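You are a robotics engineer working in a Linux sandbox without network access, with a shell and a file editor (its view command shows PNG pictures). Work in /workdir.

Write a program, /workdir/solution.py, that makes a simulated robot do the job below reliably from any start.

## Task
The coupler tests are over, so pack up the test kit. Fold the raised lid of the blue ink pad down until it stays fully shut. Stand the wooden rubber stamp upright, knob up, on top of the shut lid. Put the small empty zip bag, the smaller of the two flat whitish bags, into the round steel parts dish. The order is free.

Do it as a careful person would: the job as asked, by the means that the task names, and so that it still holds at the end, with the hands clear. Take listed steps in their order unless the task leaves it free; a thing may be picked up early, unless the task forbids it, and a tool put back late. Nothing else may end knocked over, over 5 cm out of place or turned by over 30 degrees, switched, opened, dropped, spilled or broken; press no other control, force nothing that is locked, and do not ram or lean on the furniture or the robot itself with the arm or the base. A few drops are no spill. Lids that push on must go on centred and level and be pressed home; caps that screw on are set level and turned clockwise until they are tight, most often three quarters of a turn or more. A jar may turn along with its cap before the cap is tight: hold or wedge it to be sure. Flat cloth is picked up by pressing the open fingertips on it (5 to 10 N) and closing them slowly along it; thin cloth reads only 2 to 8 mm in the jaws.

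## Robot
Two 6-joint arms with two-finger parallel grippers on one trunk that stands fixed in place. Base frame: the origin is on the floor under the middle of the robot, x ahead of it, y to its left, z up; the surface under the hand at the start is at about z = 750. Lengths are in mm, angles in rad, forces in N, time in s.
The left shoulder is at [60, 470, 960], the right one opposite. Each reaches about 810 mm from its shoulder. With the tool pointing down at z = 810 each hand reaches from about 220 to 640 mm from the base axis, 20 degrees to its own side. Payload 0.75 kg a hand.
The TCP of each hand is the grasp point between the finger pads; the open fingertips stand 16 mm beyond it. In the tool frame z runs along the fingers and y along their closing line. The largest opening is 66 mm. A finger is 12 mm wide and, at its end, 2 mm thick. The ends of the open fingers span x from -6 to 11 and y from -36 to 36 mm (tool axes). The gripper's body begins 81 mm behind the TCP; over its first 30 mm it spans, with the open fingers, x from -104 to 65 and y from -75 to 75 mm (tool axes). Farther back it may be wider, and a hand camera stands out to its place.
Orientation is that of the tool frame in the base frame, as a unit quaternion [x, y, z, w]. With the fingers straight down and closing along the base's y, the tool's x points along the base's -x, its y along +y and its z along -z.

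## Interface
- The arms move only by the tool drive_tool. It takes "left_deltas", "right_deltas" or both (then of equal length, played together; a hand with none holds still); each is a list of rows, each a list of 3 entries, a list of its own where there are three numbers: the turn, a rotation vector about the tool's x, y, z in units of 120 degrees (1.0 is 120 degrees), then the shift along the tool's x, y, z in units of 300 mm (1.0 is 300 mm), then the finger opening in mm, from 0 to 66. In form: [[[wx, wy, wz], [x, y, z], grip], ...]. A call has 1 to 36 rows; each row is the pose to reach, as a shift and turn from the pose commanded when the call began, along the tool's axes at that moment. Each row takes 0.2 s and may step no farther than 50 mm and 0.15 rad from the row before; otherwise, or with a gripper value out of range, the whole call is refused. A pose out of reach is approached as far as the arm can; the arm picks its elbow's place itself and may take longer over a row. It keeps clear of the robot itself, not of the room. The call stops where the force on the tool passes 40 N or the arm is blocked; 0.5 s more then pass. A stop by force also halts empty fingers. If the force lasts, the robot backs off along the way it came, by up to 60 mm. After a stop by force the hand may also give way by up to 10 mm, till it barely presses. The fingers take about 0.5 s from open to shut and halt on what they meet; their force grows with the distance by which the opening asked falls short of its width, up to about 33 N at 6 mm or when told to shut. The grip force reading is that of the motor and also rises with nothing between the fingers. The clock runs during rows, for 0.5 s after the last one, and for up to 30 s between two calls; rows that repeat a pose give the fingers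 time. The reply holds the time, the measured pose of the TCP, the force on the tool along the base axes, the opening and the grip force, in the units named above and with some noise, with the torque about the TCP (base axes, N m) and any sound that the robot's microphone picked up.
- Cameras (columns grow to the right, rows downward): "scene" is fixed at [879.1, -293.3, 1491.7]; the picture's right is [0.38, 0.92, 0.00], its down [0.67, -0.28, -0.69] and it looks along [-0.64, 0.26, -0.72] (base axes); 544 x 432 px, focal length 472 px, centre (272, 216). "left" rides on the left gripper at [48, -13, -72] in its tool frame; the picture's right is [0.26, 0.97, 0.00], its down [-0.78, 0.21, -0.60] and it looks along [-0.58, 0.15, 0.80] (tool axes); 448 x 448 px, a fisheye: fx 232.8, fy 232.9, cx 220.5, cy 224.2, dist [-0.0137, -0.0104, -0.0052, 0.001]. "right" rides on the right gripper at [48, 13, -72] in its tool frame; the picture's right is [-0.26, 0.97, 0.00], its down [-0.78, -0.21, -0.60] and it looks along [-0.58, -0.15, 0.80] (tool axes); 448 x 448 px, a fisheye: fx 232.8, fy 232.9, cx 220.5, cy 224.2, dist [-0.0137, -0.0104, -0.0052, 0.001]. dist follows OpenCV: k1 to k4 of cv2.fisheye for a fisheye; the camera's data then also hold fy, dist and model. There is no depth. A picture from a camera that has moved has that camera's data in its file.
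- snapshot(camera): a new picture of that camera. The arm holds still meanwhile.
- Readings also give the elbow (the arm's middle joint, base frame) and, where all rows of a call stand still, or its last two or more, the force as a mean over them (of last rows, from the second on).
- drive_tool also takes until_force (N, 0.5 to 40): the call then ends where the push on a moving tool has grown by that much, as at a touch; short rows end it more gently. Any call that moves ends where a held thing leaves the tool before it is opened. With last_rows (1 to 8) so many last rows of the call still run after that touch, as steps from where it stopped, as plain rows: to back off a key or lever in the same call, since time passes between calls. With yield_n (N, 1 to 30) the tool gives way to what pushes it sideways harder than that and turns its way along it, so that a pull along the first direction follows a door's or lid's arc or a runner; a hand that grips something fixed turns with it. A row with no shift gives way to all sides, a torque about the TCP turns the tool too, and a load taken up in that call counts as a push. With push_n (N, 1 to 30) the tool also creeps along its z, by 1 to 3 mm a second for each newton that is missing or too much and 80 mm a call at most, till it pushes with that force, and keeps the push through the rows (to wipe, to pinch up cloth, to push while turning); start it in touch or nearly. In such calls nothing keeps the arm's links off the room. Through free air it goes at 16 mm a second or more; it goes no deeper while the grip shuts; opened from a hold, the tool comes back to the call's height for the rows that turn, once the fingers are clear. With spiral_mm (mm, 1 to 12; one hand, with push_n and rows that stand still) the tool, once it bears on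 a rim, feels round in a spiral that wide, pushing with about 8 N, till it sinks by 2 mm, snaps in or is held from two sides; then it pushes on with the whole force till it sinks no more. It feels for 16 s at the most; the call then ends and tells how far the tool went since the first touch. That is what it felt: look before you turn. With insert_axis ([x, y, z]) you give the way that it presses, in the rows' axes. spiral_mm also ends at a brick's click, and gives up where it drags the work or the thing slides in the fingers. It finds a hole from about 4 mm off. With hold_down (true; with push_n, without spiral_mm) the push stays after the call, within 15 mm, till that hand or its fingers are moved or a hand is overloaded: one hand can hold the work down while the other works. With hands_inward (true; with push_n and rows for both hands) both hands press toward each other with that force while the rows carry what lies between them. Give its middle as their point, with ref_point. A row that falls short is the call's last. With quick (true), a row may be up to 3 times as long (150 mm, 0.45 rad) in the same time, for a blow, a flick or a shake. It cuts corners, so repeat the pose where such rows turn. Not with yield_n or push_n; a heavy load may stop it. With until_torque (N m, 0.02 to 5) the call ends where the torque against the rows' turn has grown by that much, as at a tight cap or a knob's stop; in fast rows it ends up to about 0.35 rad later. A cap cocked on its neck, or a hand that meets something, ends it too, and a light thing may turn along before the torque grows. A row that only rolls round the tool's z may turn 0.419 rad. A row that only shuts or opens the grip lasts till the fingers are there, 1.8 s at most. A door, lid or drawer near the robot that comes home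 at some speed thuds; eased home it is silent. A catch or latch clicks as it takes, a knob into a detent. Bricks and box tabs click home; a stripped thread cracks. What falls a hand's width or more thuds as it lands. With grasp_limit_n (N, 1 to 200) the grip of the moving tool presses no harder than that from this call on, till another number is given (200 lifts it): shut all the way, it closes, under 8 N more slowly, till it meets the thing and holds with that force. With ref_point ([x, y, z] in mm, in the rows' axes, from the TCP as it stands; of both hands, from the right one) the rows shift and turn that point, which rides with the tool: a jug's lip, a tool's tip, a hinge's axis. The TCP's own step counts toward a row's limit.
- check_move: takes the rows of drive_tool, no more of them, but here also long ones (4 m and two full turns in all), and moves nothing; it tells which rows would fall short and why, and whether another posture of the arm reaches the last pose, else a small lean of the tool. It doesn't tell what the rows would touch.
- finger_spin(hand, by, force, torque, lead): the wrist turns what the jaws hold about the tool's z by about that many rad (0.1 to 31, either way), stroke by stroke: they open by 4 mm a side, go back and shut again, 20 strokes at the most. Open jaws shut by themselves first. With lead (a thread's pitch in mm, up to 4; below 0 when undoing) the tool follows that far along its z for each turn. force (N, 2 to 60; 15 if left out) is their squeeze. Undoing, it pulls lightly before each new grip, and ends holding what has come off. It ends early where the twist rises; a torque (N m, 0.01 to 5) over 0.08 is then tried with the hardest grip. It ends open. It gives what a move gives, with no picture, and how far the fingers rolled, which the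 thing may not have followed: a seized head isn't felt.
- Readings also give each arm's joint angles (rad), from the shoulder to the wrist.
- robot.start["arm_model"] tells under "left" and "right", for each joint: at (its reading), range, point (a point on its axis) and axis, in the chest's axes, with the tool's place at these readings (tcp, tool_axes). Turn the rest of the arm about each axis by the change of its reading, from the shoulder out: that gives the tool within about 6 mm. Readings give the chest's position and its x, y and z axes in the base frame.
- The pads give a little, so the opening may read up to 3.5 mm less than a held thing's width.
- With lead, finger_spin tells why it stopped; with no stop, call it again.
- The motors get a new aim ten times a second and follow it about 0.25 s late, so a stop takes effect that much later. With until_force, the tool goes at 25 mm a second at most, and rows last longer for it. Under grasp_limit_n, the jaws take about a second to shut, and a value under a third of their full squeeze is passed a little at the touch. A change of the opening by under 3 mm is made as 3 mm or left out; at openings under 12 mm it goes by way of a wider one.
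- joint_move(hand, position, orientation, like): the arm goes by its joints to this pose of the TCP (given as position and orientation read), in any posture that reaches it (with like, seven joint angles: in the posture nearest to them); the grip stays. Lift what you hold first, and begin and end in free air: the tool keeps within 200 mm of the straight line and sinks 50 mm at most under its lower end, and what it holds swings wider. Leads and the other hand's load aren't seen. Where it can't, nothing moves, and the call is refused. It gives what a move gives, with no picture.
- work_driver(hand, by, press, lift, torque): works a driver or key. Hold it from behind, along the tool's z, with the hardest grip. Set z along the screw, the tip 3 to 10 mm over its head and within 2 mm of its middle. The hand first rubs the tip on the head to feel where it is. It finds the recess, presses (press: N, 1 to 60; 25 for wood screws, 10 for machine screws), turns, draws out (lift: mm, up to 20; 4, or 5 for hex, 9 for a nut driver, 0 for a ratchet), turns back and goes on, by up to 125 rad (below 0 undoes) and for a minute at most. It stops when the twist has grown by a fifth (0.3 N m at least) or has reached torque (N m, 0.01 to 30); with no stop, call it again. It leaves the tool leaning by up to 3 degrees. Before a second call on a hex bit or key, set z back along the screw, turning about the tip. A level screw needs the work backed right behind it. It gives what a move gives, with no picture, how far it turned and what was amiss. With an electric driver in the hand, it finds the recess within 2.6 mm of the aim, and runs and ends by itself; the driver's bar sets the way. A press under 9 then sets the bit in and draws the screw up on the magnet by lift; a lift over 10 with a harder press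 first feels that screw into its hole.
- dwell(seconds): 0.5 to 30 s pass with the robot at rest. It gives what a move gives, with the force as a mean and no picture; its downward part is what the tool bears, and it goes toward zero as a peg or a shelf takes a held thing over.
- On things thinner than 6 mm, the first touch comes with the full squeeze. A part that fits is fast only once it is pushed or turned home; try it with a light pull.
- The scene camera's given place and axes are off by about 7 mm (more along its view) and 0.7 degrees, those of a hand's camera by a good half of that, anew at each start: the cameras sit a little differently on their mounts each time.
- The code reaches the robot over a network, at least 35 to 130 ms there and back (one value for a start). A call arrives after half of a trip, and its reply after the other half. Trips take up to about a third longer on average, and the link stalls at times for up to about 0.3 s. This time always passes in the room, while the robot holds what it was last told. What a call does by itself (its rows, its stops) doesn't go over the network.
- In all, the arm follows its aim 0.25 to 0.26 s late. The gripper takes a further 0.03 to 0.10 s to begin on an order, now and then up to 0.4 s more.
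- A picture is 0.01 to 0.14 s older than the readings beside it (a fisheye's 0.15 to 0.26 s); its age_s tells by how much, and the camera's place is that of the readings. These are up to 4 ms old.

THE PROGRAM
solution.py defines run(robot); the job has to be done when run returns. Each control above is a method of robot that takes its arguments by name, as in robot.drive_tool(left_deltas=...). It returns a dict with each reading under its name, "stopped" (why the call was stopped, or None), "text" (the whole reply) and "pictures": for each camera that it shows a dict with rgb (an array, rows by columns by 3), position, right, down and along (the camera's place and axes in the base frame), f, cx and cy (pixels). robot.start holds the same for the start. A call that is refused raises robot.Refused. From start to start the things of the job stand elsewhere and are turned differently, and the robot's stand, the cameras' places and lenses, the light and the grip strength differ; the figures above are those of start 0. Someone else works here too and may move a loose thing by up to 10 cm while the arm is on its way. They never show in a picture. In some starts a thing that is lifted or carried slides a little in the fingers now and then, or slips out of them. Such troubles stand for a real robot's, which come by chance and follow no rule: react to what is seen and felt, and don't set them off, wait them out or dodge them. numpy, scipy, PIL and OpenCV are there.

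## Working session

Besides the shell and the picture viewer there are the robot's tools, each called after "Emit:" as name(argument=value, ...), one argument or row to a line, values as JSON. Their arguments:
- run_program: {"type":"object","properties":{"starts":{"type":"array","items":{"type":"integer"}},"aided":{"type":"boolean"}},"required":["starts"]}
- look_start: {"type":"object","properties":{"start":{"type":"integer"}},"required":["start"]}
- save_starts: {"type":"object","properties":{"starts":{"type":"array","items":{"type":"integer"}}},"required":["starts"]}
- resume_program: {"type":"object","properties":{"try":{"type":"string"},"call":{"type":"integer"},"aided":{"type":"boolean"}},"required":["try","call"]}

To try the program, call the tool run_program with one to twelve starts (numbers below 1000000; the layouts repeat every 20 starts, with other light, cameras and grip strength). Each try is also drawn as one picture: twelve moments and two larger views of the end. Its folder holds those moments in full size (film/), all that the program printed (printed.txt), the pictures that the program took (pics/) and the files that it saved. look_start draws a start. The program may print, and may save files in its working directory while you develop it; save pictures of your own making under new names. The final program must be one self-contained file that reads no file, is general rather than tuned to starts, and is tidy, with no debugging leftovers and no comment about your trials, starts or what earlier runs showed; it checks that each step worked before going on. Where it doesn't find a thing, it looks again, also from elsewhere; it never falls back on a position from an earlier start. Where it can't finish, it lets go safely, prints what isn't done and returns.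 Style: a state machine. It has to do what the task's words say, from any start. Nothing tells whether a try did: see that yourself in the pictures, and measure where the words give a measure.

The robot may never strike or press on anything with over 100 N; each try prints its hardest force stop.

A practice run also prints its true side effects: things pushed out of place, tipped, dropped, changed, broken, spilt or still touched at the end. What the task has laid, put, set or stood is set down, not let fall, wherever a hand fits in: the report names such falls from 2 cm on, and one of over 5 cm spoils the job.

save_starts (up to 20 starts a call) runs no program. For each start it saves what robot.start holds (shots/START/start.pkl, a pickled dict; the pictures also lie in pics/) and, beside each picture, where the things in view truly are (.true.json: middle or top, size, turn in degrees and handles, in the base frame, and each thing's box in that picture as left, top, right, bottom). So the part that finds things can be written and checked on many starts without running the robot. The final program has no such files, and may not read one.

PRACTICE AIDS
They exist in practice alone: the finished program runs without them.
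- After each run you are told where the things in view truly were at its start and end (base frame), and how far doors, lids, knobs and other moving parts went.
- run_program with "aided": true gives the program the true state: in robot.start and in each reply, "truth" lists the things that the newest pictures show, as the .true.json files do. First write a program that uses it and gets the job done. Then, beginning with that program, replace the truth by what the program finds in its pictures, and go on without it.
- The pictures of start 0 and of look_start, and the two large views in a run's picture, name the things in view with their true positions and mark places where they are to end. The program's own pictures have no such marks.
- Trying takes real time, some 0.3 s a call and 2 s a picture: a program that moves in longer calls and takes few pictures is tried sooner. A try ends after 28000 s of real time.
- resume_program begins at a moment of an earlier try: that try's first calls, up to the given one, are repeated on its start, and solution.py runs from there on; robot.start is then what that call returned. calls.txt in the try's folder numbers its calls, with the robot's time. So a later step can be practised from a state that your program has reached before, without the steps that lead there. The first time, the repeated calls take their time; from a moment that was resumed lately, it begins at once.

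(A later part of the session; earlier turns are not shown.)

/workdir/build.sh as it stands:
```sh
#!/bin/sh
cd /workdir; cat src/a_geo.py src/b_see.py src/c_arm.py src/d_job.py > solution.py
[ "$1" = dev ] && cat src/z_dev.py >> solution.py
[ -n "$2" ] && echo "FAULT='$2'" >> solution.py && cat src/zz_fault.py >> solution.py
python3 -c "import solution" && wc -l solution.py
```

```bash
cd /workdir; cat src/c_arm.py
```

```text
# ---------------------------------------------------------------- arms

OPEN, FULL_SQUEEZE = 66.0, 200.0
DOWN = np.diag([-1.0, 1.0, -1.0])
WRIST, LEAST_ELBOW, MOST_LEAN, MOST_ROLL = 200.0, 0.25, np.radians(48), np.radians(155)
TRAVEL = DESK + 165
BODY_FRONT = 200.0
FRICTION = 5.5, 8.0
FIRST_DOUBT, LEAST_DOUBT = np.diag([0.05, 0.05, 6.0]) ** 2, np.diag([0.006, 0.006, 1.0]) ** 2


class Setback(Exception):
    """A step did not go as planned."""


def filled(part, count=6):
    """Points all through a convex part."""
    i, j = np.triu_indices(len(part), 1)
    return (part[i] + np.linspace(0, 1, count)[:, None, None] * (part[j] - part[i])).reshape(-1, 3)


def tool_pose(reply, name):
    return np.array(reply[name + "_position"], float), Rotation.from_quat(reply[name + "_orientation"]).as_matrix()


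def hand_parts(gap):
    return [finger(part, side, gap) for part in (FINGER_BLADE, FINGER_ROOT) for side in (-1, 1)]


def line(start, end, step, swing=0.13):
    """Poses in even steps from one pose to another."""
    rotation = turn_of(start[1].T @ end[1])
    count = int(max(np.linalg.norm(end[0] - start[0]) / step, np.linalg.norm(rotation) / swing)) + 1
    return [(start[0] + (end[0] - start[0]) * k / count, start[1] @ turn(rotation * k / count))
            for k in range(1, count + 1)]


class Joints:
    """The chain of an arm: poses from angles and back, and how far the soft joints trail their aims."""

    def __init__(self, start, name):
        model, axes = start["arm_model"][name], np.array(start["chest axes"])
        self.used = np.ptp(model["range"], axis=1) > 0
        self.zero, limits, ways, points = (np.array(model[key])[self.used] for key in ("at", "range", "axis", "point"))
        self.ways, self.points = unit(ways @ axes), start["chest position"] + points @ axes
        self.limits = np.maximum(limits[:, 0], [-4, -4, LEAST_ELBOW, -4, -4, -4]), limits[:, 1]
        self.tool = tool_pose(start, name)

    def pose(self, angles):
        position, rotation = self.tool
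        for spin, point in zip(turn(self.ways * (angles - self.zero)[:, None])[::-1], self.points[::-1]):
            position, rotation = point + spin @ (position - point), spin @ rotation
        return position, rotation

    def angles(self, pose, near):
        def misses(angles):
            position, rotation = self.pose(angles)
            return np.r_[position - pose[0], 300 * (rotation - pose[1]).ravel()]

        return least_squares(misses, np.clip(near, *self.limits), bounds=self.limits, ftol=1e-4, gtol=0.1).x

    def lag(self, angles, sides):
        """The lead that the joints need to keep turning to these sides; the shoulder's grows with its load."""
        reach = apart(self.pose(angles)[0], self.points[1])
        slack = np.array([0.0025, np.interp(reach, [330, 480], [0.014, 0.020]), 0.006, 0.002, 0.003, 0.002])
        return sides * slack - np.eye(6)[1] * np.interp(reach, [330, 480, 620], [0.003, 0.008, 0.020])


class Arm:
    """One arm. Its poses are the readings, corrected by the tilt and height error that its camera has found."""

    def __init__(self, robot, name):
        self.robot, self.name, self.joints = robot, name, Joints(robot.start, name)
        self.shoulder = self.joints.points[1]
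        self.home = np.array([280.0, self.shoulder[1], DESK + 250])
        self.error, self.doubt = np.zeros(3), FIRST_DOUBT
        self.mount, self.mount_score = np.zeros(3), 0.0
        self.sides, self.extra_lag = np.zeros((2, 6))
        self.ease = 0.0
        self.read(robot.start)
        self.aim, self.grip, self.squeeze, self.adrift = self.reading, self.gap, FULL_SQUEEZE, False

    def read(self, reply):
        self.reading = tool_pose(reply, self.name)
        self.angles = self.joints.angles(self.reading, np.array(reply[self.name + "_joint angles"])[self.joints.used])
        self.gap = float(np.clip(reply[self.name + "_finger_gap"], 0, OPEN))
        self.push = reply.get(self.name + "_mean force", reply[self.name + "_ft_force"])[2]

    @property
    def tilt(self):
        return turn([self.error[0], self.error[1], 0])

    @property
    def position(self):
        return self.reading[0] + self.error[2] * UP

    @property
    def rotation(self):
        return self.tilt @ self.reading[1]

    def view_of(self, picture):
        """A picture of this hand's camera, placed by the fingers in it and by the known error."""
        view = View(picture)
        tcp, rotation = self.reading
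        if self.gap > 32 and self.mount_score < 0.85:
            mount, score = mount_offset(view, tcp, rotation, self.gap)
            if score > max(self.mount_score, 0.3):
                self.mount, self.mount_score = mount, score
        view.eye, view.pivot, view.doubt = view.eye + rotation @ self.mount, tcp, self.doubt
        view.hide([part @ rotation.T + tcp for part in hand_parts(self.gap)])
        return view.corrected(self.error)

    def look(self):
        return self.view_of(self.robot.snapshot(camera=self.name)["pictures"][self.name])

    def correct(self, error, doubt=0.0):
        self.error, self.doubt = self.error + error, doubt + LEAST_DOUBT

    def bearing(self, point):
        return np.arctan2(point[1] - self.shoulder[1], point[0] - self.shoulder[0])

    def pointing(self, point, lean=0.0, roll=0.0):
        """The tool pointing down at a place, leaning away from the shoulder and rolled about its own z."""
        return turn(self.bearing(point) * UP) @ turn([0, -lean, 0]) @ DOWN @ turn(roll * UP)

    def roll_for(self, point, way):
        """The roll that brings the camera to this side of the fingers, as far as the wrist allows."""
        return float(np.clip(wrap(self.bearing(point) + np.pi - np.arctan2(way[1], way[0])), -MOST_ROLL, MOST_ROLL))

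    def reaches(self, position, rotation, stretch=598.0):
        return np.linalg.norm(position - WRIST * self.tilt.T @ rotation[:, 2] - self.shoulder) < stretch

    def wrist_bend(self, point, lean):
        """The angle between the forearm and the tool; near zero the wrist would flip over."""
        near = np.array([self.bearing(point), 0.2, 1.6, 0.0, 1.2, 0.0])
        return self.joints.angles((point, self.tilt.T @ self.pointing(point, lean)), near)[4]

    def lean_for(self, *points):
        """The least lean with which these places of the TCP are in easy reach; infinite if there is none."""
        for lean in np.linspace(0, MOST_LEAN, 49):
            if all(self.reaches(point, self.pointing(point, lean), min(560 + 50 * lean, 594) - self.ease) for point in points):
                return lean
        return np.inf

    def drive(self, aims, grip=None, **options):
        """Plays a list of aims, given as the readings count."""
        self.grip = self.grip if grip is None else float(grip)
        for first in range(0, len(aims), 36):
            (origin, axes), before = self.aim, self.reading[0]
            rows = [[(turn_of(axes.T @ rotation) / np.radians(120)).tolist(),
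                     ((position - origin) @ axes / 300).tolist(), self.grip]
                    for position, rotation in aims[first:first + 36]]
            reply = self.robot.drive_tool(**{self.name + "_deltas": rows}, **options)
            self.read(reply)
            self.aim = aims[first + len(rows) - 1]
            share = min(1.0, np.linalg.norm(self.reading[0] - before) / 500)
            self.doubt = (1 - share) * self.doubt + share * FIRST_DOUBT
            if reply["stopped"] or "out of reach" in reply["text"] or np.linalg.norm(self.aim[0] - self.reading[0]) > 70:
                self.sides, self.adrift = np.zeros(6), True
                self.guess_aim()
                if "force" in (reply["stopped"] or ""):
                    self.ease = min(self.ease + 10, 20)  # friction reads as less force with the elbow more bent
                raise Setback(f"the {self.name} arm was stopped: {reply['stopped'] or 'it fell short'}")

    def guess_aim(self):
        """Works out from the readings where the motors are aiming, which a stop leaves unknown."""
        self.extra_lag = np.zeros(6)
        self.aim = self.joints.pose(self.angles + self.joints.lag(self.angles, self.sides))

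    def go(self, *poses, step=35.0, grip=None):
        """Straight lines through the given poses. A joint that turns back first has its slack taken up."""
        way = [self.reading]
        for position, rotation in poses:
            way += line(way[-1], (position - self.error[2] * UP, self.tilt.T @ rotation), step)
        aims, angles = [self.aim], self.angles
        for pose in way[1:]:
            before, angles = angles, self.joints.angles(pose, angles)
            sides = np.where(np.abs(angles - before) > 0.001, np.sign(angles - before), self.sides)
            stops, self.sides = [before] * any(sides != self.sides) + [angles], sides
            for stop in stops:
                aims += line(aims[-1], self.joints.pose(stop + self.joints.lag(stop, sides) + self.extra_lag), 49.0, 0.147)
        self.drive(aims[1:] + [aims[-1]] * 2, grip)
        if self.adrift and np.linalg.norm(self.reading[0] - way[0][0]) > 25:
            self.adrift = False
            self.guess_aim()

    def nudge(self, position, rotation, step=8.0, grip=None):
        """A slow move, which also shows how much more the joints trail than was thought."""
        self.go((position, rotation), step=step, grip=grip)
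        lag = self.joints.angles(self.aim, self.angles) - self.angles
        self.extra_lag = np.clip(lag - self.joints.lag(self.angles, self.sides), -0.03, 0.03)

    def settle(self, position, rotation, within=2.0, step=8.0, grip=None):
        for _ in range(4):
            self.nudge(position, rotation, step, grip)
            if np.linalg.norm(position - self.position) < within:
                break

    def set_grip(self, *openings, squeeze=FULL_SQUEEZE):
        for opening in openings:
            options, self.squeeze = {"grasp_limit_n": squeeze} if squeeze != self.squeeze else {}, squeeze
            self.drive([self.aim] * 3, opening, **options)

    def release(self, *openings):
        """Opens the fingers step by step and to the end, even if a step is stopped because the thing leaves them."""
        for opening in openings:
            with contextlib.suppress(Setback):
                self.set_grip(opening)
        if self.gap < openings[-1] - 5:
            self.set_grip(openings[-1])

    def rise(self, height, step=15.0):
        """Straight up to a height, if the tool is below it."""
        if self.position[2] < height - 3:
            self.go((np.r_[self.position[:2], height], self.rotation), step=step)

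    def travel(self, point, lean=0.0, roll=0.0, grip=None):
        """Up, across and down to a pose, by a way on which the wrist never passes its end."""
        self.rise(TRAVEL - 15, 25.0)
        _, tip, spin = Rotation.from_matrix(self.pointing(self.position).T @ self.rotation).as_euler("XYZ")
        start, end = (np.r_[place[:2], max(place[2], TRAVEL)] for place in (self.position, point))
        poses, self.extra_lag = [], np.zeros(6)
        for share in np.arange(1, 5) / 4:
            place = start + share * (end - start)
            needed = min(self.lean_for(place), MOST_LEAN)
            poses.append((place, self.pointing(place, max(share * (lean + tip) - tip, needed), spin + share * (roll - spin))))
        self.go(*poses, (point, self.pointing(point, lean, roll)), step=45.0, grip=grip)

    def park(self):
        if apart(self.position, self.home) > 40 or self.position[2] < TRAVEL:
            self.travel(self.home)

    def touch_down(self, lowest, force):
        """Sinks in small steps until the tool stalls and pushes so much beyond the friction; tells if it did."""
        self.go((self.position - 2.0 * UP, self.rotation))
        limit, stalled = np.clip(self.push, *FRICTION) + force, 0
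        while self.position[2] > lowest:
            before = self.position[2]
            self.drive([(self.aim[0] - 2.0 * UP, self.aim[1])] * 3)
            stalled = stalled + 1 if before - self.position[2] < 0.9 else 0
            if self.push > limit + (0 if stalled else 2.5) or stalled > 25:
                return True
        return False
```

```bash
cd /workdir; ./build.sh dev; cat src/z_dev.py | head -80
```

```text
1520 solution.py


# ---- dev harness
import pickle,traceback,functools
np.set_printoptions(suppress=True,precision=1,linewidth=170)
class Rec:
    def __init__(s,robot):
        s.r=robot; s.start=robot.start; s.Refused=robot.Refused; s.log=[('start',{},robot.start)]
    def __getattr__(s,n):
        f=getattr(s.r,n)
        def call(**kw):
            try: r=f(**kw)
            except s.Refused as e:
                s.log.append((n,kw,str(e))); raise
            s.log.append((n,kw,r))
            x=[l for l in r['text'].split('\n') if not l.startswith(('left_','right_','chest','time_s','left joints','right joints'))]
            if n=='drive_tool':
                h=list(kw)[0][:-7]
                note('   ',h[0],len(list(kw.values())[0]),np.array(r[h+'_position']),'gap',r[h+'_finger_gap'],'F',np.array(r.get(h+'_mean force',r[h+'_ft_force'])),*x)
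            return r
        return call
OUT=None; REC=None
def note(*a): print(len(REC.log)-1,*a,file=OUT)
def traced(name):
    f=getattr(Job,name)
    @functools.wraps(f)
    def g(self):
        note('==',name,self.arm.name)
        try: return f(self)
        except Setback as e: note('!!',e); raise
    setattr(Job,name,g)
for n in 'survey choose search reach_lid fold_lid press_lid reach_stamp approach_knob right_stamp put_back get_clear grip_stamp carry_stamp set_stamp check_stamp reach_bag pinch_bag carry_bag lay_bag check_bag recover review finish'.split(): traced(n)
def show(s): return s and (round(float(s.score),2),s.pose[:3],np.degrees(s.pose[3:]),'err',np.r_[np.degrees(s.error[:2]),s.error[2]])
SEEN=[]
def watched(cls,name):
    f=getattr(cls,name)
    def g(self,view,*a,**k):
        r=f(self,view,*a,**k); note(' >',self.name,name,*(show(r) or ['none'])); SEEN.append((len(REC.log)-1,self,view,r)); return r
    setattr(cls,name,g)
for c in(Thing,Bag):
    for n in('search','refind'): watched(c,n)
watched(Bag,'find_stripe')
_level=level
def level(*a):
    r=_level(*a); note(' > level',None if r is None else np.r_[np.degrees(r[:2]),r[2]]); return r
_fit=fit
def fit(view,thing,pose,*a,**k):
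    r=_fit(view,thing,pose,*a,**k)
    if isinstance(thing,Block) and not (SEEN and isinstance(SEEN[-1][1],Block) and SEEN[-1][0]==len(REC.log)-1): note(' > held',*show(r)[:3],'moved',r.pose[:3]-pose[:3],np.degrees(r.pose[3:6]-pose[3:6])); SEEN.append((len(REC.log)-1,thing,copy.deepcopy(view),r))
    return r
_go=Arm.go
def go(self,*poses,**k):
    _go(self,*poses,**k); p,r=poses[-1]
    note('       miss',self.position-p,np.degrees(turn_of(r.T@self.rotation)),'sides',self.sides.astype(int),'extra',(self.extra_lag*1e3).round().astype(int))
Arm.go=go
_run=run
def run(robot):
    global OUT,REC
    REC=Rec(robot)
    with open('out.txt','w') as OUT:
        try: _run(REC)
        except Exception: traceback.print_exc(file=OUT); raise
        finally:
            pickle.dump(REC.log,open('log.pkl','wb'))
            tiles=[]
            for k,th,v,s in SEEN:
                im=np.zeros((448,448,3),np.uint8); src=(v.rgb[...,::-1]*(0.6+0.4*v.usable[...,None])).astype(np.uint8)
                if s is not None:
                    if isinstance(th,Bag):
                        pts=box((-22.5,0,22.5),(-26,0,26),(0,))@turn(s.pose[3]*UP).T+s.pose[:3]
                        for p in v.pixels(pts): cv2.circle(src,tuple(int(a) for a in p+.5),2,(0,255,0),-1)
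                    else:
                        tilt=turn([s.error[0],s.error[1],0]); ps=[(p-v.pivot-s.error[2]*UP)@tilt+v.pivot for p in th.parts(s.pose)]
                        i,j,w=silhouette(ps,v,5); V=np.vstack(ps)
                        for p in v.pixels(V[i]+w*(V[j]-V[i])): cv2.circle(src,tuple(int(a) for a in p+.5),1,(0,255,0),-1)
                im=cv2.resize(src,(336,336),interpolation=cv2.INTER_AREA)
                cv2.putText(im,f'{k} {th.name} {s.score if s else 0:.2f}',(3,14),0,0.5,(0,255,255),1); tiles.append((k,im))
            pickle.dump(tiles,open('tiles.pkl','wb'))
```

Emit:
run_program(
  starts=[55,56,57,58,59,60,33,29],
  aided=true,
)

```text
start 55: the program ran to its end; ended at 180 s after 107 calls; force stops 0; side effects: none; picture: runs/028_start55/film.png
truly, at the start (base frame, mm): ink pad lid middle [270.0, 29.0, 790.0], turned to 110.5 degrees (shut 0.0, open 178.0); rubber stamp middle [262.0, -6.0, 788.0], turned 88.0 degrees; ink pad middle [273.0, 84.0, 757.0], turned 177.0 degrees; zip bag middle [563.0, -152.0, 754.0], its own corners [[536.0, -129.0, 753.0], [544.0, -181.0, 754.0], [589.0, -174.0, 754.0], [582.0, -123.0, 753.0]], 100% lying open; dish top [272.0, -278.0, 764.0], turned -167.0 degrees; sprue offcut middle [284.0, -287.0, 765.0], turned -147.0 degrees; sprue offcut middle [261.0, -268.0, 765.0], turned -132.0 degrees; steel parts dish middle [272.0, -278.0, 771.0], turned -167.0 degrees; black height gauge middle [479.0, -89.0, 763.0], turned -154.0 degrees; leaflet bag middle [530.0, -320.0, 753.0], its own corners [[490.0, -279.0, 753.0], [486.0, -356.0, 753.0], [569.0, -362.0, 753.0], [574.0, -284.0, 753.0]], 100% lying open; studded height gauge middle [516.0, -66.0, 759.0], turned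 -82.0 degrees; scratched height gauge middle [495.0, -31.0, 759.0], turned 180.0 degrees; tweezers middle [453.0, 184.0, 757.0], turned -58.0 degrees; tweezers leg middle [455.0, 189.0, 757.0], turned to -0.0 degrees (shut 0.0, open 5.0); grey height gauge middle [536.0, -24.0, 760.0], turned -53.0 degrees; half used sprue middle [595.0, -85.0, 754.0], turned -53.0 degrees
truly, at the end (base frame, mm): ink pad lid middle [273.0, 87.0, 766.0], turned to -0.0 degrees (shut 0.0, open 178.0); rubber stamp middle [273.0, 87.0, 806.0], turned 94.0 degrees; ink pad middle [273.0, 87.0, 757.0], turned 175.0 degrees; zip bag middle [267.0, -276.0, 772.0], its own corners [[249.0, -261.0, 765.0], [257.0, -304.0, 777.0], [286.0, -284.0, 764.0], [279.0, -255.0, 783.0]], 56% lying open; dish top [272.0, -278.0, 764.0], turned -167.0 degrees; sprue offcut middle [285.0, -288.0, 765.0], turned -146.0 degrees; model shunter middle [460.0, -585.0, 794.0], turned -90.0 degrees; steel parts dish middle [272.0, -278.0, 771.0], turned -167.0 degrees; sprue offcut middle [261.0, -268.0, 765.0], turned -131.0 degrees; small screwdriver middle [490.0, 505.0, 754.0], turned 28.0 degrees; speed knob middle [571.0, -612.0, 818.0], turned to 0.0 degrees (shut 0.0, open 270.0); leaflet bag middle [530.0, -320.0, 753.0], its own corners [[490.0, -279.0, 753.0], [486.0, -356.0, 753.0], [569.0, -362.0, 753.0], [574.0, -284.0, 753.0]], 100% lying open; cross screwdriver middle [570.0, 360.0, 765.0], turned -4.0 degrees; tweezers middle [453.0, 184.0, 757.0], turned -58.0 degrees; art brush middle [580.0, 430.0, 755.0], turned 7.0 degrees; tweezers leg middle [455.0, 189.0, 757.0], turned to -0.0 degrees (shut 0.0, open 5.0)
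truly, parts that move: ink pad lid turns from 0 (shut) to 178 (open) degrees: 110.5 at the start, -0 to 110.5 on the way, -0 at the end; tweezers leg turns from 0 (shut) to 5 (open) degrees: -0 at the start, -0 to -0 on the way, -0 at the end; direction slider slides from 0 (shut) to 18 (open) mm: 18 at the start, 18 to 18 on the way, 18 at the end; speed knob turns from 0 (shut) to 270 (open) degrees: 0 at the start, 0 to 0 on the way, 0 at the end; keyboard second alt key slides from 0 (shut) to 4 (open) mm: -0 at the start, -0 to -0 on the way, -0 at the end; keyboard fn key slides from 0 (shut) to 4 (open) mm: -0 at the start, -0 to -0 on the way, -0 at the end; keyboard space key slides from 0 (shut) to 4 (open) mm: -0 at the start, -0 to -0 on the way, -0 at the end; keyboard menu key slides from 0 (shut) to 4 (open) mm: -0 at the start, -0 to -0 on the way, -0 at the end
Done.

start 56: the program ran to its end; ended at 194 s after 105 calls; force stops 0; side effects: none; picture: runs/028_start56/film.png
truly, at the start (base frame, mm): ink pad lid middle [381.0, 50.0, 790.0], turned to 110.5 degrees (shut 0.0, open 178.0); rubber stamp middle [358.0, -90.0, 788.0], turned -101.0 degrees; ink pad middle [360.0, 101.0, 757.0], turned -158.0 degrees; zip bag middle [663.0, -152.0, 754.0], its own corners [[636.0, -129.0, 753.0], [644.0, -181.0, 754.0], [689.0, -174.0, 754.0], [682.0, -123.0, 753.0]], 100% lying open; dish top [305.0, -301.0, 764.0], turned -18.0 degrees; steel parts dish middle [305.0, -301.0, 771.0], turned -18.0 degrees; tweezers middle [553.0, 184.0, 757.0], turned -58.0 degrees; tweezers leg middle [555.0, 189.0, 757.0], turned to -0.0 degrees (shut 0.0, open 5.0); black height gauge middle [579.0, -89.0, 763.0], turned -154.0 degrees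; scratched height gauge middle [595.0, -31.0, 759.0], turned 180.0 degrees; studded height gauge middle [616.0, -66.0, 759.0], turned -82.0 degrees; grey height gauge middle [636.0, -24.0, 760.0], turned -53.0 degrees; blister pack middle [693.0, 69.0, 756.0], turned -96.0 degrees; brown height gauge middle [670.0, -21.0, 761.0], turned 0.0 degrees
truly, at the end (base frame, mm): ink pad lid middle [362.0, 103.0, 766.0], turned to -0.0 degrees (shut 0.0, open 178.0); rubber stamp middle [361.0, 104.0, 806.0], turned -90.0 degrees; ink pad middle [362.0, 103.0, 757.0], turned -158.0 degrees; zip bag middle [300.0, -296.0, 769.0], its own corners [[281.0, -278.0, 764.0], [288.0, -323.0, 767.0], [323.0, -308.0, 764.0], [316.0, -272.0, 770.0]], 70% lying open; dish top [305.0, -301.0, 764.0], turned -18.0 degrees; sprue offcut middle [309.0, -315.0, 765.0], turned 17.0 degrees; steel parts dish middle [305.0, -301.0, 771.0], turned -18.0 degrees; model shunter middle [560.0, -585.0, 794.0], turned -90.0 degrees; small screwdriver middle [590.0, 505.0, 754.0], turned 28.0 degrees
truly, parts that move: ink pad lid turns from 0 (shut) to 178 (open) degrees: 110.5 at the start, -0 to 110.5 on the way, -0 at the end; tweezers leg turns from 0 (shut) to 5 (open) degrees: -0 at the start, -0 to -0 on the way, -0 at the end; model shunter axle turns from 0 (shut) to 360 (open) degrees: 0 at the start, 0 to 0 on the way, 0 at the end; model shunter axle turns from 0 (shut) to 360 (open) degrees: 0 at the start, 0 to 0 on the way, 0 at the end; model shunter axle turns from 0 (shut) to 360 (open) degrees: 0 at the start, 0 to 0 on the way, 0 at the end
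Done.

start 57: the program ran to its end; ended at 202 s after 112 calls; force stops 0; side effects: none; picture: runs/028_start57/film.png
truly, at the start (base frame, mm): ink pad lid middle [379.0, 48.0, 790.0], turned to 110.5 degrees (shut 0.0, open 178.0); rubber stamp middle [433.0, -118.0, 788.0], turned -68.0 degrees; ink pad middle [434.0, 52.0, 757.0], turned 94.0 degrees; zip bag middle [663.0, -152.0, 754.0], its own corners [[636.0, -129.0, 753.0], [644.0, -181.0, 754.0], [689.0, -174.0, 754.0], [682.0, -123.0, 753.0]], 100% lying open; dish top [311.0, -325.0, 764.0], turned -31.0 degrees; sprue offcut middle [308.0, -310.0, 765.0], turned -11.0 degrees; steel parts dish middle [311.0, -325.0, 771.0], turned -31.0 degrees; sprue offcut middle [312.0, -339.0, 765.0], turned 4.0 degrees; tweezers middle [553.0, 184.0, 757.0], turned -58.0 degrees; tweezers leg middle [555.0, 189.0, 757.0], turned to -0.0 degrees (shut 0.0, open 5.0); black height gauge middle [579.0, -89.0, 763.0], turned -154.0 degrees; scratched height gauge middle [595.0, -31.0, 759.0], turned 180.0 degrees; leaflet bag middle [630.0, -320.0, 753.0], its own corners [[590.0, -279.0, 753.0], [586.0, -356.0, 753.0], [669.0, -362.0, 753.0], [674.0, -284.0, 753.0]], 100% lying open; studded height gauge middle [616.0, -66.0, 759.0], turned -82.0 degrees; coupler box middle [633.0, 4.0, 754.0], turned -132.0 degrees; grey height gauge middle [636.0, -24.0, 760.0], turned -53.0 degrees
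truly, at the end (base frame, mm): ink pad lid middle [438.0, 48.0, 766.0], turned to -0.0 degrees (shut 0.0, open 178.0); rubber stamp middle [439.0, 49.0, 806.0], turned -57.0 degrees; ink pad middle [438.0, 48.0, 757.0], turned 94.0 degrees; zip bag middle [314.0, -323.0, 771.0], its own corners [[300.0, -308.0, 764.0], [299.0, -350.0, 772.0], [337.0, -333.0, 764.0], [325.0, -299.0, 779.0]], 62% lying open; dish top [311.0, -325.0, 764.0], turned -31.0 degrees; sprue offcut middle [312.0, -339.0, 765.0], turned 4.0 degrees; steel parts dish middle [311.0, -325.0, 771.0], turned -31.0 degrees; model shunter middle [560.0, -585.0, 794.0], turned -90.0 degrees; tweezers middle [553.0, 184.0, 757.0], turned -58.0 degrees
truly, parts that move: ink pad lid turns from 0 (shut) to 178 (open) degrees: 110.5 at the start, -0 to 110.5 on the way, -0 at the end; tweezers leg turns from 0 (shut) to 5 (open) degrees: -0 at the start, -0 to -0 on the way, -0 at the end; model shunter axle turns from 0 (shut) to 360 (open) degrees: 0 at the start, 0 to 0 on the way, 0 at the end; model shunter axle turns from 0 (shut) to 360 (open) degrees: 0 at the start, 0 to 0 on the way, 0 at the end; model shunter axle turns from 0 (shut) to 360 (open) degrees: 0 at the start, 0 to 0 on the way, 0 at the end
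Done.

start 58: the program ran to its end; ended at 218 s after 115 calls; force stops 0; side effects: none; picture: runs/028_start58/film.png
truly, at the start (base frame, mm): ink pad lid middle [302.0, 159.0, 790.0], turned to 110.5 degrees (shut 0.0, open 178.0); rubber stamp middle [289.0, -55.0, 788.0], turned -60.0 degrees; ink pad middle [274.0, 111.0, 757.0], turned -30.0 degrees; zip bag middle [613.0, -102.0, 754.0], its own corners [[586.0, -79.0, 753.0], [594.0, -131.0, 754.0], [639.0, -124.0, 754.0], [632.0, -73.0, 753.0]], 100% lying open; dish top [283.0, -328.0, 764.0], turned 16.0 degrees; sprue offcut middle [270.0, -319.0, 765.0], turned 36.0 degrees; sprue offcut middle [294.0, -337.0, 765.0], turned 51.0 degrees; steel parts dish middle [283.0, -328.0, 771.0], turned 16.0 degrees; black height gauge middle [529.0, -39.0, 763.0], turned -154.0 degrees; leaflet bag middle [580.0, -270.0, 753.0], its own corners [[541.0, -229.0, 753.0], [536.0, -306.0, 753.0], [619.0, -312.0, 753.0], [624.0, -234.0, 753.0]], 100% lying open; studded height gauge middle [566.0, -16.0, 759.0], turned -82.0 degrees; scratched height gauge middle [545.0, 19.0, 759.0], turned 180.0 degrees; grey height gauge middle [586.0, 26.0, 760.0], turned -53.0 degrees; half used sprue middle [645.0, -35.0, 754.0], turned -53.0 degrees; brown height gauge middle [620.0, 29.0, 761.0], turned 0.0 degrees; plain box sprue middle [657.0, -24.0, 757.0], turned -78.0 degrees
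truly, at the end (base frame, mm): ink pad lid middle [275.0, 108.0, 766.0], turned to -0.0 degrees (shut 0.0, open 178.0); rubber stamp middle [276.0, 107.0, 806.0], turned -51.0 degrees; ink pad middle [275.0, 108.0, 757.0], turned -30.0 degrees; zip bag middle [277.0, -331.0, 773.0], its own corners [[259.0, -317.0, 766.0], [264.0, -355.0, 783.0], [295.0, -339.0, 764.0], [294.0, -309.0, 776.0]], 52% lying open; dish top [283.0, -328.0, 764.0], turned 16.0 degrees; sprue offcut middle [297.0, -339.0, 765.0], turned 54.0 degrees; steel parts dish middle [283.0, -328.0, 771.0], turned 16.0 degrees; sprue offcut middle [269.0, -318.0, 765.0], turned 33.0 degrees; model shunter middle [510.0, -535.0, 794.0], turned -90.0 degrees; tweezers middle [503.0, 234.0, 757.0], turned -58.0 degrees; speed knob middle [621.0, -562.0, 818.0], turned to 0.0 degrees (shut 0.0, open 270.0); tweezers leg middle [505.0, 239.0, 757.0], turned to -0.0 degrees (shut 0.0, open 5.0); open wagon middle [510.0, -720.0, 785.0], turned -90.0 degrees; cross screwdriver middle [620.0, 410.0, 765.0], turned -4.0 degrees; direction slider middle [601.0, -640.0, 815.0], slid to 18.0 (shut 0.0, open 18.0); leaflet bag middle [580.0, -270.0, 753.0], its own corners [[541.0, -229.0, 753.0], [536.0, -306.0, 753.0], [619.0, -312.0, 753.0], [624.0, -234.0, 753.0]], 100% lying open
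truly, parts that move: ink pad lid turns from 0 (shut) to 178 (open) degrees: 110.5 at the start, -0 to 110.5 on the way, -0 at the end; speed knob turns from 0 (shut) to 270 (open) degrees: 0 at the start, 0 to 0 on the way, 0 at the end; tweezers leg turns from 0 (shut) to 5 (open) degrees: -0 at the start, -0 to -0 on the way, -0 at the end; keyboard fn key slides from 0 (shut) to 4 (open) mm: -0 at the start, -0 to -0 on the way, -0 at the end; keyboard second alt key slides from 0 (shut) to 4 (open) mm: -0 at the start, -0 to -0 on the way, -0 at the end; keyboard menu key slides from 0 (shut) to 4 (open) mm: -0 at the start, -0 to -0 on the way, -0 at the end; keyboard second ctrl key slides from 0 (shut) to 4 (open) mm: -0 at the start, -0 to -0 on the way, -0 at the end; keyboard back arrow key slides from 0 (shut) to 4 (open) mm: -0 at the start, -0 to -0 on the way, -0 at the end
Done.

start 59: the program ran to its end; ended at 189 s after 107 calls; force stops 0; side effects: none; picture: runs/028_start59/film.png
truly, at the start (base frame, mm): ink pad lid middle [371.0, 14.0, 790.0], turned to 110.5 degrees (shut 0.0, open 178.0); rubber stamp middle [329.0, -206.0, 788.0], turned -61.0 degrees; ink pad middle [407.0, 56.0, 757.0], turned 139.0 degrees; zip bag middle [663.0, -252.0, 754.0], its own corners [[636.0, -229.0, 753.0], [644.0, -281.0, 754.0], [689.0, -274.0, 754.0], [682.0, -223.0, 753.0]], 100% lying open; dish top [295.0, -406.0, 764.0], turned 161.0 degrees; sprue offcut middle [291.0, -392.0, 765.0], turned -164.0 degrees; steel parts dish middle [295.0, -406.0, 771.0], turned 161.0 degrees; sprue offcut middle [300.0, -421.0, 765.0], turned -179.0 degrees; black height gauge middle [579.0, -189.0, 763.0], turned -154.0 degrees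; studded height gauge middle [616.0, -166.0, 759.0], turned -82.0 degrees; scratched height gauge middle [595.0, -131.0, 759.0], turned 180.0 degrees; leaflet bag middle [630.0, -420.0, 753.0], its own corners [[590.0, -379.0, 753.0], [586.0, -456.0, 753.0], [669.0, -462.0, 753.0], [674.0, -384.0, 753.0]], 100% lying open; whisker coupler middle [615.0, -109.0, 760.0], turned 95.0 degrees; grey height gauge middle [636.0, -124.0, 760.0], turned -53.0 degrees; trip pin coupler middle [661.0, -169.0, 756.0], turned -153.0 degrees; plastic coupler middle [620.0, -96.0, 757.0], turned -100.0 degrees
truly, at the end (base frame, mm): ink pad lid middle [409.0, 56.0, 766.0], turned to -0.0 degrees (shut 0.0, open 178.0); rubber stamp middle [409.0, 60.0, 806.0], turned -43.0 degrees; ink pad middle [409.0, 56.0, 757.0], turned 139.0 degrees; zip bag middle [292.0, -407.0, 771.0], its own corners [[270.0, -389.0, 765.0], [273.0, -430.0, 772.0], [309.0, -420.0, 764.0], [311.0, -384.0, 766.0]], 66% lying open; dish top [295.0, -406.0, 764.0], turned 161.0 degrees; steel parts dish middle [295.0, -406.0, 771.0], turned 161.0 degrees; sprue offcut middle [291.0, -387.0, 765.0], turned -170.0 degrees; small screwdriver middle [590.0, 405.0, 754.0], turned 28.0 degrees; model shunter middle [560.0, -685.0, 794.0], turned -90.0 degrees; leaflet bag middle [630.0, -420.0, 753.0], its own corners [[590.0, -379.0, 753.0], [586.0, -456.0, 753.0], [669.0, -462.0, 753.0], [674.0, -384.0, 753.0]], 100% lying open
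truly, parts that move: ink pad lid turns from 0 (shut) to 178 (open) degrees: 110.5 at the start, -0 to 110.5 on the way, -0 at the end; tweezers leg turns from 0 (shut) to 5 (open) degrees: -0 at the start, -0 to -0 on the way, -0 at the end; model shunter axle turns from 0 (shut) to 360 (open) degrees: 0 at the start, 0 to 0 on the way, 0 at the end; model shunter axle turns from 0 (shut) to 360 (open) degrees: 0 at the start, 0 to 0 on the way, 0 at the end
Done.

start 60: the program ran to its end; ended at 179 s after 101 calls; force stops 0; side effects: none; picture: runs/028_start60/film.png
truly, at the start (base frame, mm): ink pad lid middle [336.0, 201.0, 790.0], turned to 110.5 degrees (shut 0.0, open 178.0); rubber stamp middle [278.0, -85.0, 788.0], turned -59.0 degrees; ink pad middle [281.0, 193.0, 757.0], turned -82.0 degrees; zip bag middle [613.0, -102.0, 754.0], its own corners [[586.0, -79.0, 753.0], [594.0, -131.0, 754.0], [639.0, -124.0, 754.0], [632.0, -73.0, 753.0]], 100% lying open; dish top [267.0, -262.0, 764.0], turned -137.0 degrees; sprue offcut middle [282.0, -264.0, 765.0], turned -117.0 degrees; steel parts dish middle [267.0, -262.0, 771.0], turned -137.0 degrees; sprue offcut middle [253.0, -259.0, 765.0], turned -102.0 degrees; tweezers middle [503.0, 234.0, 757.0], turned -58.0 degrees; tweezers leg middle [505.0, 239.0, 757.0], turned to -0.0 degrees (shut 0.0, open 5.0); black height gauge middle [529.0, -39.0, 763.0], turned -154.0 degrees; scratched height gauge middle [545.0, 19.0, 759.0], turned 180.0 degrees; studded height gauge middle [566.0, -16.0, 759.0], turned -82.0 degrees; cross screwdriver middle [620.0, 410.0, 765.0], turned -4.0 degrees; grey height gauge middle [586.0, 26.0, 760.0], turned -53.0 degrees;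 coupler box middle [583.0, 54.0, 754.0], turned -132.0 degrees
truly, at the end (base frame, mm): ink pad lid middle [280.0, 193.0, 766.0], turned to -0.0 degrees (shut 0.0, open 178.0); rubber stamp middle [280.0, 193.0, 806.0], turned -41.0 degrees; ink pad middle [280.0, 193.0, 757.0], turned -82.0 degrees; zip bag middle [264.0, -264.0, 772.0], its own corners [[246.0, -254.0, 765.0], [254.0, -290.0, 782.0], [283.0, -273.0, 767.0], [277.0, -239.0, 775.0]], 52% lying open; dish top [267.0, -262.0, 764.0], turned -137.0 degrees; steel parts dish middle [267.0, -262.0, 771.0], turned -137.0 degrees; sprue offcut middle [253.0, -259.0, 765.0], turned -102.0 degrees; model shunter middle [510.0, -535.0, 794.0], turned -90.0 degrees; small screwdriver middle [540.0, 555.0, 754.0], turned 28.0 degrees; tweezers middle [503.0, 234.0, 757.0], turned -58.0 degrees; speed knob middle [621.0, -562.0, 818.0], turned to 0.0 degrees (shut 0.0, open 270.0); tweezers leg middle [505.0, 239.0, 757.0], turned to -0.0 degrees (shut 0.0, open 5.0); open wagon middle [510.0, -720.0, 785.0], turned -90.0 degrees; cross screwdriver middle [620.0, 410.0, 765.0], turned -4.0 degrees; direction slider middle [601.0, -640.0, 815.0], slid to 18.0 (shut 0.0, open 18.0); leaflet bag middle [580.0, -270.0, 753.0], its own corners [[541.0, -229.0, 753.0], [536.0, -306.0, 753.0], [619.0, -312.0, 753.0], [624.0, -234.0, 753.0]], 100% lying open
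truly, parts that move: ink pad lid turns from 0 (shut) to 178 (open) degrees: 110.5 at the start, -0 to 110.5 on the way, -0 at the end; tweezers leg turns from 0 (shut) to 5 (open) degrees: -0 at the start, -0 to -0 on the way, -0 at the end; desk lamp head turns from -25 (shut) to 50 (open) degrees: -0 at the start, -0 to -0 on the way, -0 at the end; speed knob turns from 0 (shut) to 270 (open) degrees: 0 at the start, 0 to 0 on the way, 0 at the end; keyboard second alt key slides from 0 (shut) to 4 (open) mm: -0 at the start, -0 to -0 on the way, -0 at the end; keyboard fn key slides from 0 (shut) to 4 (open) mm: -0 at the start, -0 to -0 on the way, -0 at the end; keyboard menu key slides from 0 (shut) to 4 (open) mm: -0 at the start, -0 to -0 on the way, -0 at the end; model shunter axle turns from 0 (shut) to 360 (open) degrees: 0 at the start, 0 to 0 on the way, 0 at the end
Done.

start 33: the program ran to its end; ended at 188 s after 109 calls; force stops 0; side effects: none; picture: runs/028_start33/film.png
truly, at the start (base frame, mm): ink pad lid middle [319.0, 158.0, 790.0], turned to 110.5 degrees (shut 0.0, open 178.0); rubber stamp middle [397.0, -80.0, 788.0], turned 149.0 degrees; ink pad middle [294.0, 109.0, 757.0], turned -27.0 degrees; zip bag middle [663.0, -152.0, 754.0], its own corners [[636.0, -129.0, 753.0], [644.0, -181.0, 754.0], [689.0, -174.0, 754.0], [682.0, -123.0, 753.0]], 100% lying open; dish top [369.0, -242.0, 764.0], turned -117.0 degrees; sprue offcut middle [355.0, -244.0, 765.0], turned -82.0 degrees; sprue offcut middle [384.0, -239.0, 765.0], turned -97.0 degrees; steel parts dish middle [369.0, -242.0, 771.0], turned -117.0 degrees; tweezers middle [553.0, 184.0, 757.0], turned -58.0 degrees; tweezers leg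 middle [555.0, 189.0, 757.0], turned to -0.0 degrees (shut 0.0, open 5.0); black height gauge middle [579.0, -89.0, 763.0], turned -154.0 degrees; scratched height gauge middle [595.0, -31.0, 759.0], turned 180.0 degrees; studded height gauge middle [616.0, -66.0, 759.0], turned -82.0 degrees; grey height gauge middle [636.0, -24.0, 760.0], turned -53.0 degrees; coupler box middle [633.0, 4.0, 754.0], turned -132.0 degrees; plain shank coupler middle [645.0, -58.0, 755.0], turned 84.0 degrees
truly, at the end (base frame, mm): ink pad lid middle [295.0, 108.0, 766.0], turned to -0.0 degrees (shut 0.0, open 178.0); rubber stamp middle [295.0, 110.0, 806.0], turned 167.0 degrees; ink pad middle [295.0, 107.0, 757.0], turned -27.0 degrees; zip bag middle [369.0, -242.0, 770.0], its own corners [[352.0, -227.0, 765.0], [350.0, -265.0, 766.0], [391.0, -254.0, 764.0], [384.0, -218.0, 772.0]], 61% lying open; dish top [369.0, -242.0, 764.0], turned -117.0 degrees; steel parts dish middle [369.0, -242.0, 771.0], turned -117.0 degrees; model shunter middle [560.0, -585.0, 794.0], turned -90.0 degrees; small screwdriver middle [590.0, 505.0, 754.0], turned 28.0 degrees; tweezers middle [553.0, 184.0, 757.0], turned -58.0 degrees
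truly, parts that move: ink pad lid turns from 0 (shut) to 178 (open) degrees: 110.5 at the start, 0 to 110.5 on the way, -0 at the end; tweezers leg turns from 0 (shut) to 5 (open) degrees: -0 at the start, -0 to -0 on the way, -0 at the end; model shunter axle turns from 0 (shut) to 360 (open) degrees: 0 at the start, 0 to 0 on the way, 0 at the end
Done.

start 29: the program ran to its end; ended at 187 s after 111 calls; force stops 0; side effects: none; picture: runs/028_start29/film.png
truly, at the start (base frame, mm): ink pad lid middle [257.0, -166.0, 790.0], turned to 110.5 degrees (shut 0.0, open 178.0); rubber stamp middle [334.0, -5.0, 788.0], turned -75.0 degrees; ink pad middle [247.0, -112.0, 757.0], turned -170.0 degrees; zip bag middle [613.0, -202.0, 754.0], its own corners [[586.0, -179.0, 753.0], [594.0, -231.0, 754.0], [639.0, -224.0, 754.0], [632.0, -172.0, 753.0]], 100% lying open; dish top [271.0, -295.0, 764.0], turned -87.0 degrees; model shunter middle [510.0, -635.0, 794.0], turned -90.0 degrees; sprue offcut middle [259.0, -304.0, 765.0], turned -52.0 degrees; sprue offcut middle [283.0, -284.0, 765.0], turned -67.0 degrees; steel parts dish middle [271.0, -295.0, 771.0], turned -87.0 degrees; leaflet bag middle [580.0, -370.0, 753.0], its own corners [[541.0, -328.0, 753.0], [536.0, -406.0, 753.0], [619.0, -412.0, 753.0], [624.0, -334.0, 753.0]], 100% lying open; speed knob middle [621.0, -662.0, 818.0], turned to 0.0 degrees (shut 0.0, open 270.0); tweezers middle [503.0, 134.0, 757.0], turned -58.0 degrees; tweezers leg middle [505.0, 139.0, 757.0], turned to -0.0 degrees (shut 0.0, open 5.0); scratched height gauge middle [545.0, -81.0, 759.0], turned 180.0 degrees; black height gauge middle [529.0, -138.0, 763.0], turned -154.0 degrees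; keyboard forward arrow key middle [716.0, -387.0, 773.0], slid to -0.0 (shut 0.0, open 4.0)
truly, at the end (base frame, mm): ink pad lid middle [247.0, -110.0, 766.0], turned to -0.0 degrees (shut 0.0, open 178.0); rubber stamp middle [247.0, -109.0, 806.0], turned -71.0 degrees; ink pad middle [247.0, -110.0, 757.0], turned -170.0 degrees; zip bag middle [266.0, -296.0, 769.0], its own corners [[241.0, -283.0, 767.0], [258.0, -326.0, 769.0], [290.0, -303.0, 764.0], [274.0, -269.0, 765.0]], 72% lying open; dish top [271.0, -295.0, 764.0], turned -87.0 degrees; sprue offcut middle [259.0, -304.0, 765.0], turned -52.0 degrees; steel parts dish middle [271.0, -295.0, 771.0], turned -87.0 degrees; sprue offcut middle [283.0, -284.0, 765.0], turned -67.0 degrees; model shunter middle [510.0, -635.0, 794.0], turned -90.0 degrees; leaflet bag middle [580.0, -370.0, 753.0], its own corners [[541.0, -328.0, 753.0], [536.0, -406.0, 753.0], [619.0, -412.0, 753.0], [624.0, -334.0, 753.0]], 100% lying open; test card middle [300.0, 800.0, 750.0], turned -84.0 degrees; speed knob middle [621.0, -662.0, 818.0], turned to 0.0 degrees (shut 0.0, open 270.0); cross screwdriver middle [620.0, 310.0, 765.0], turned -4.0 degrees
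truly, parts that move: ink pad lid turns from 0 (shut) to 178 (open) degrees: 110.5 at the start, -0 to 110.5 on the way, -0 at the end; speed knob turns from 0 (shut) to 270 (open) degrees: 0 at the start, 0 to 0 on the way, 0 at the end; tweezers leg turns from 0 (shut) to 5 (open) degrees: -0 at the start, -0 to -0 on the way, -0 at the end; keyboard forward arrow key slides from 0 (shut) to 4 (open) mm: -0 at the start, -0 to -0 on the way, -0 at the end; keyboard down arrow key slides from 0 (shut) to 4 (open) mm: -0 at the start, -0 to -0 on the way, -0 at the end; keyboard back arrow key slides from 0 (shut) to 4 (open) mm: -0 at the start, -0 to -0 on the way, -0 at the end; keyboard second alt key slides from 0 (shut) to 4 (open) mm: -0 at the start, -0 to -0 on the way, -0 at the end; keyboard space key slides from 0 (shut) to 4 (open) mm: -0 at the start, -0 to -0 on the way, -0 at the end
Done.
```

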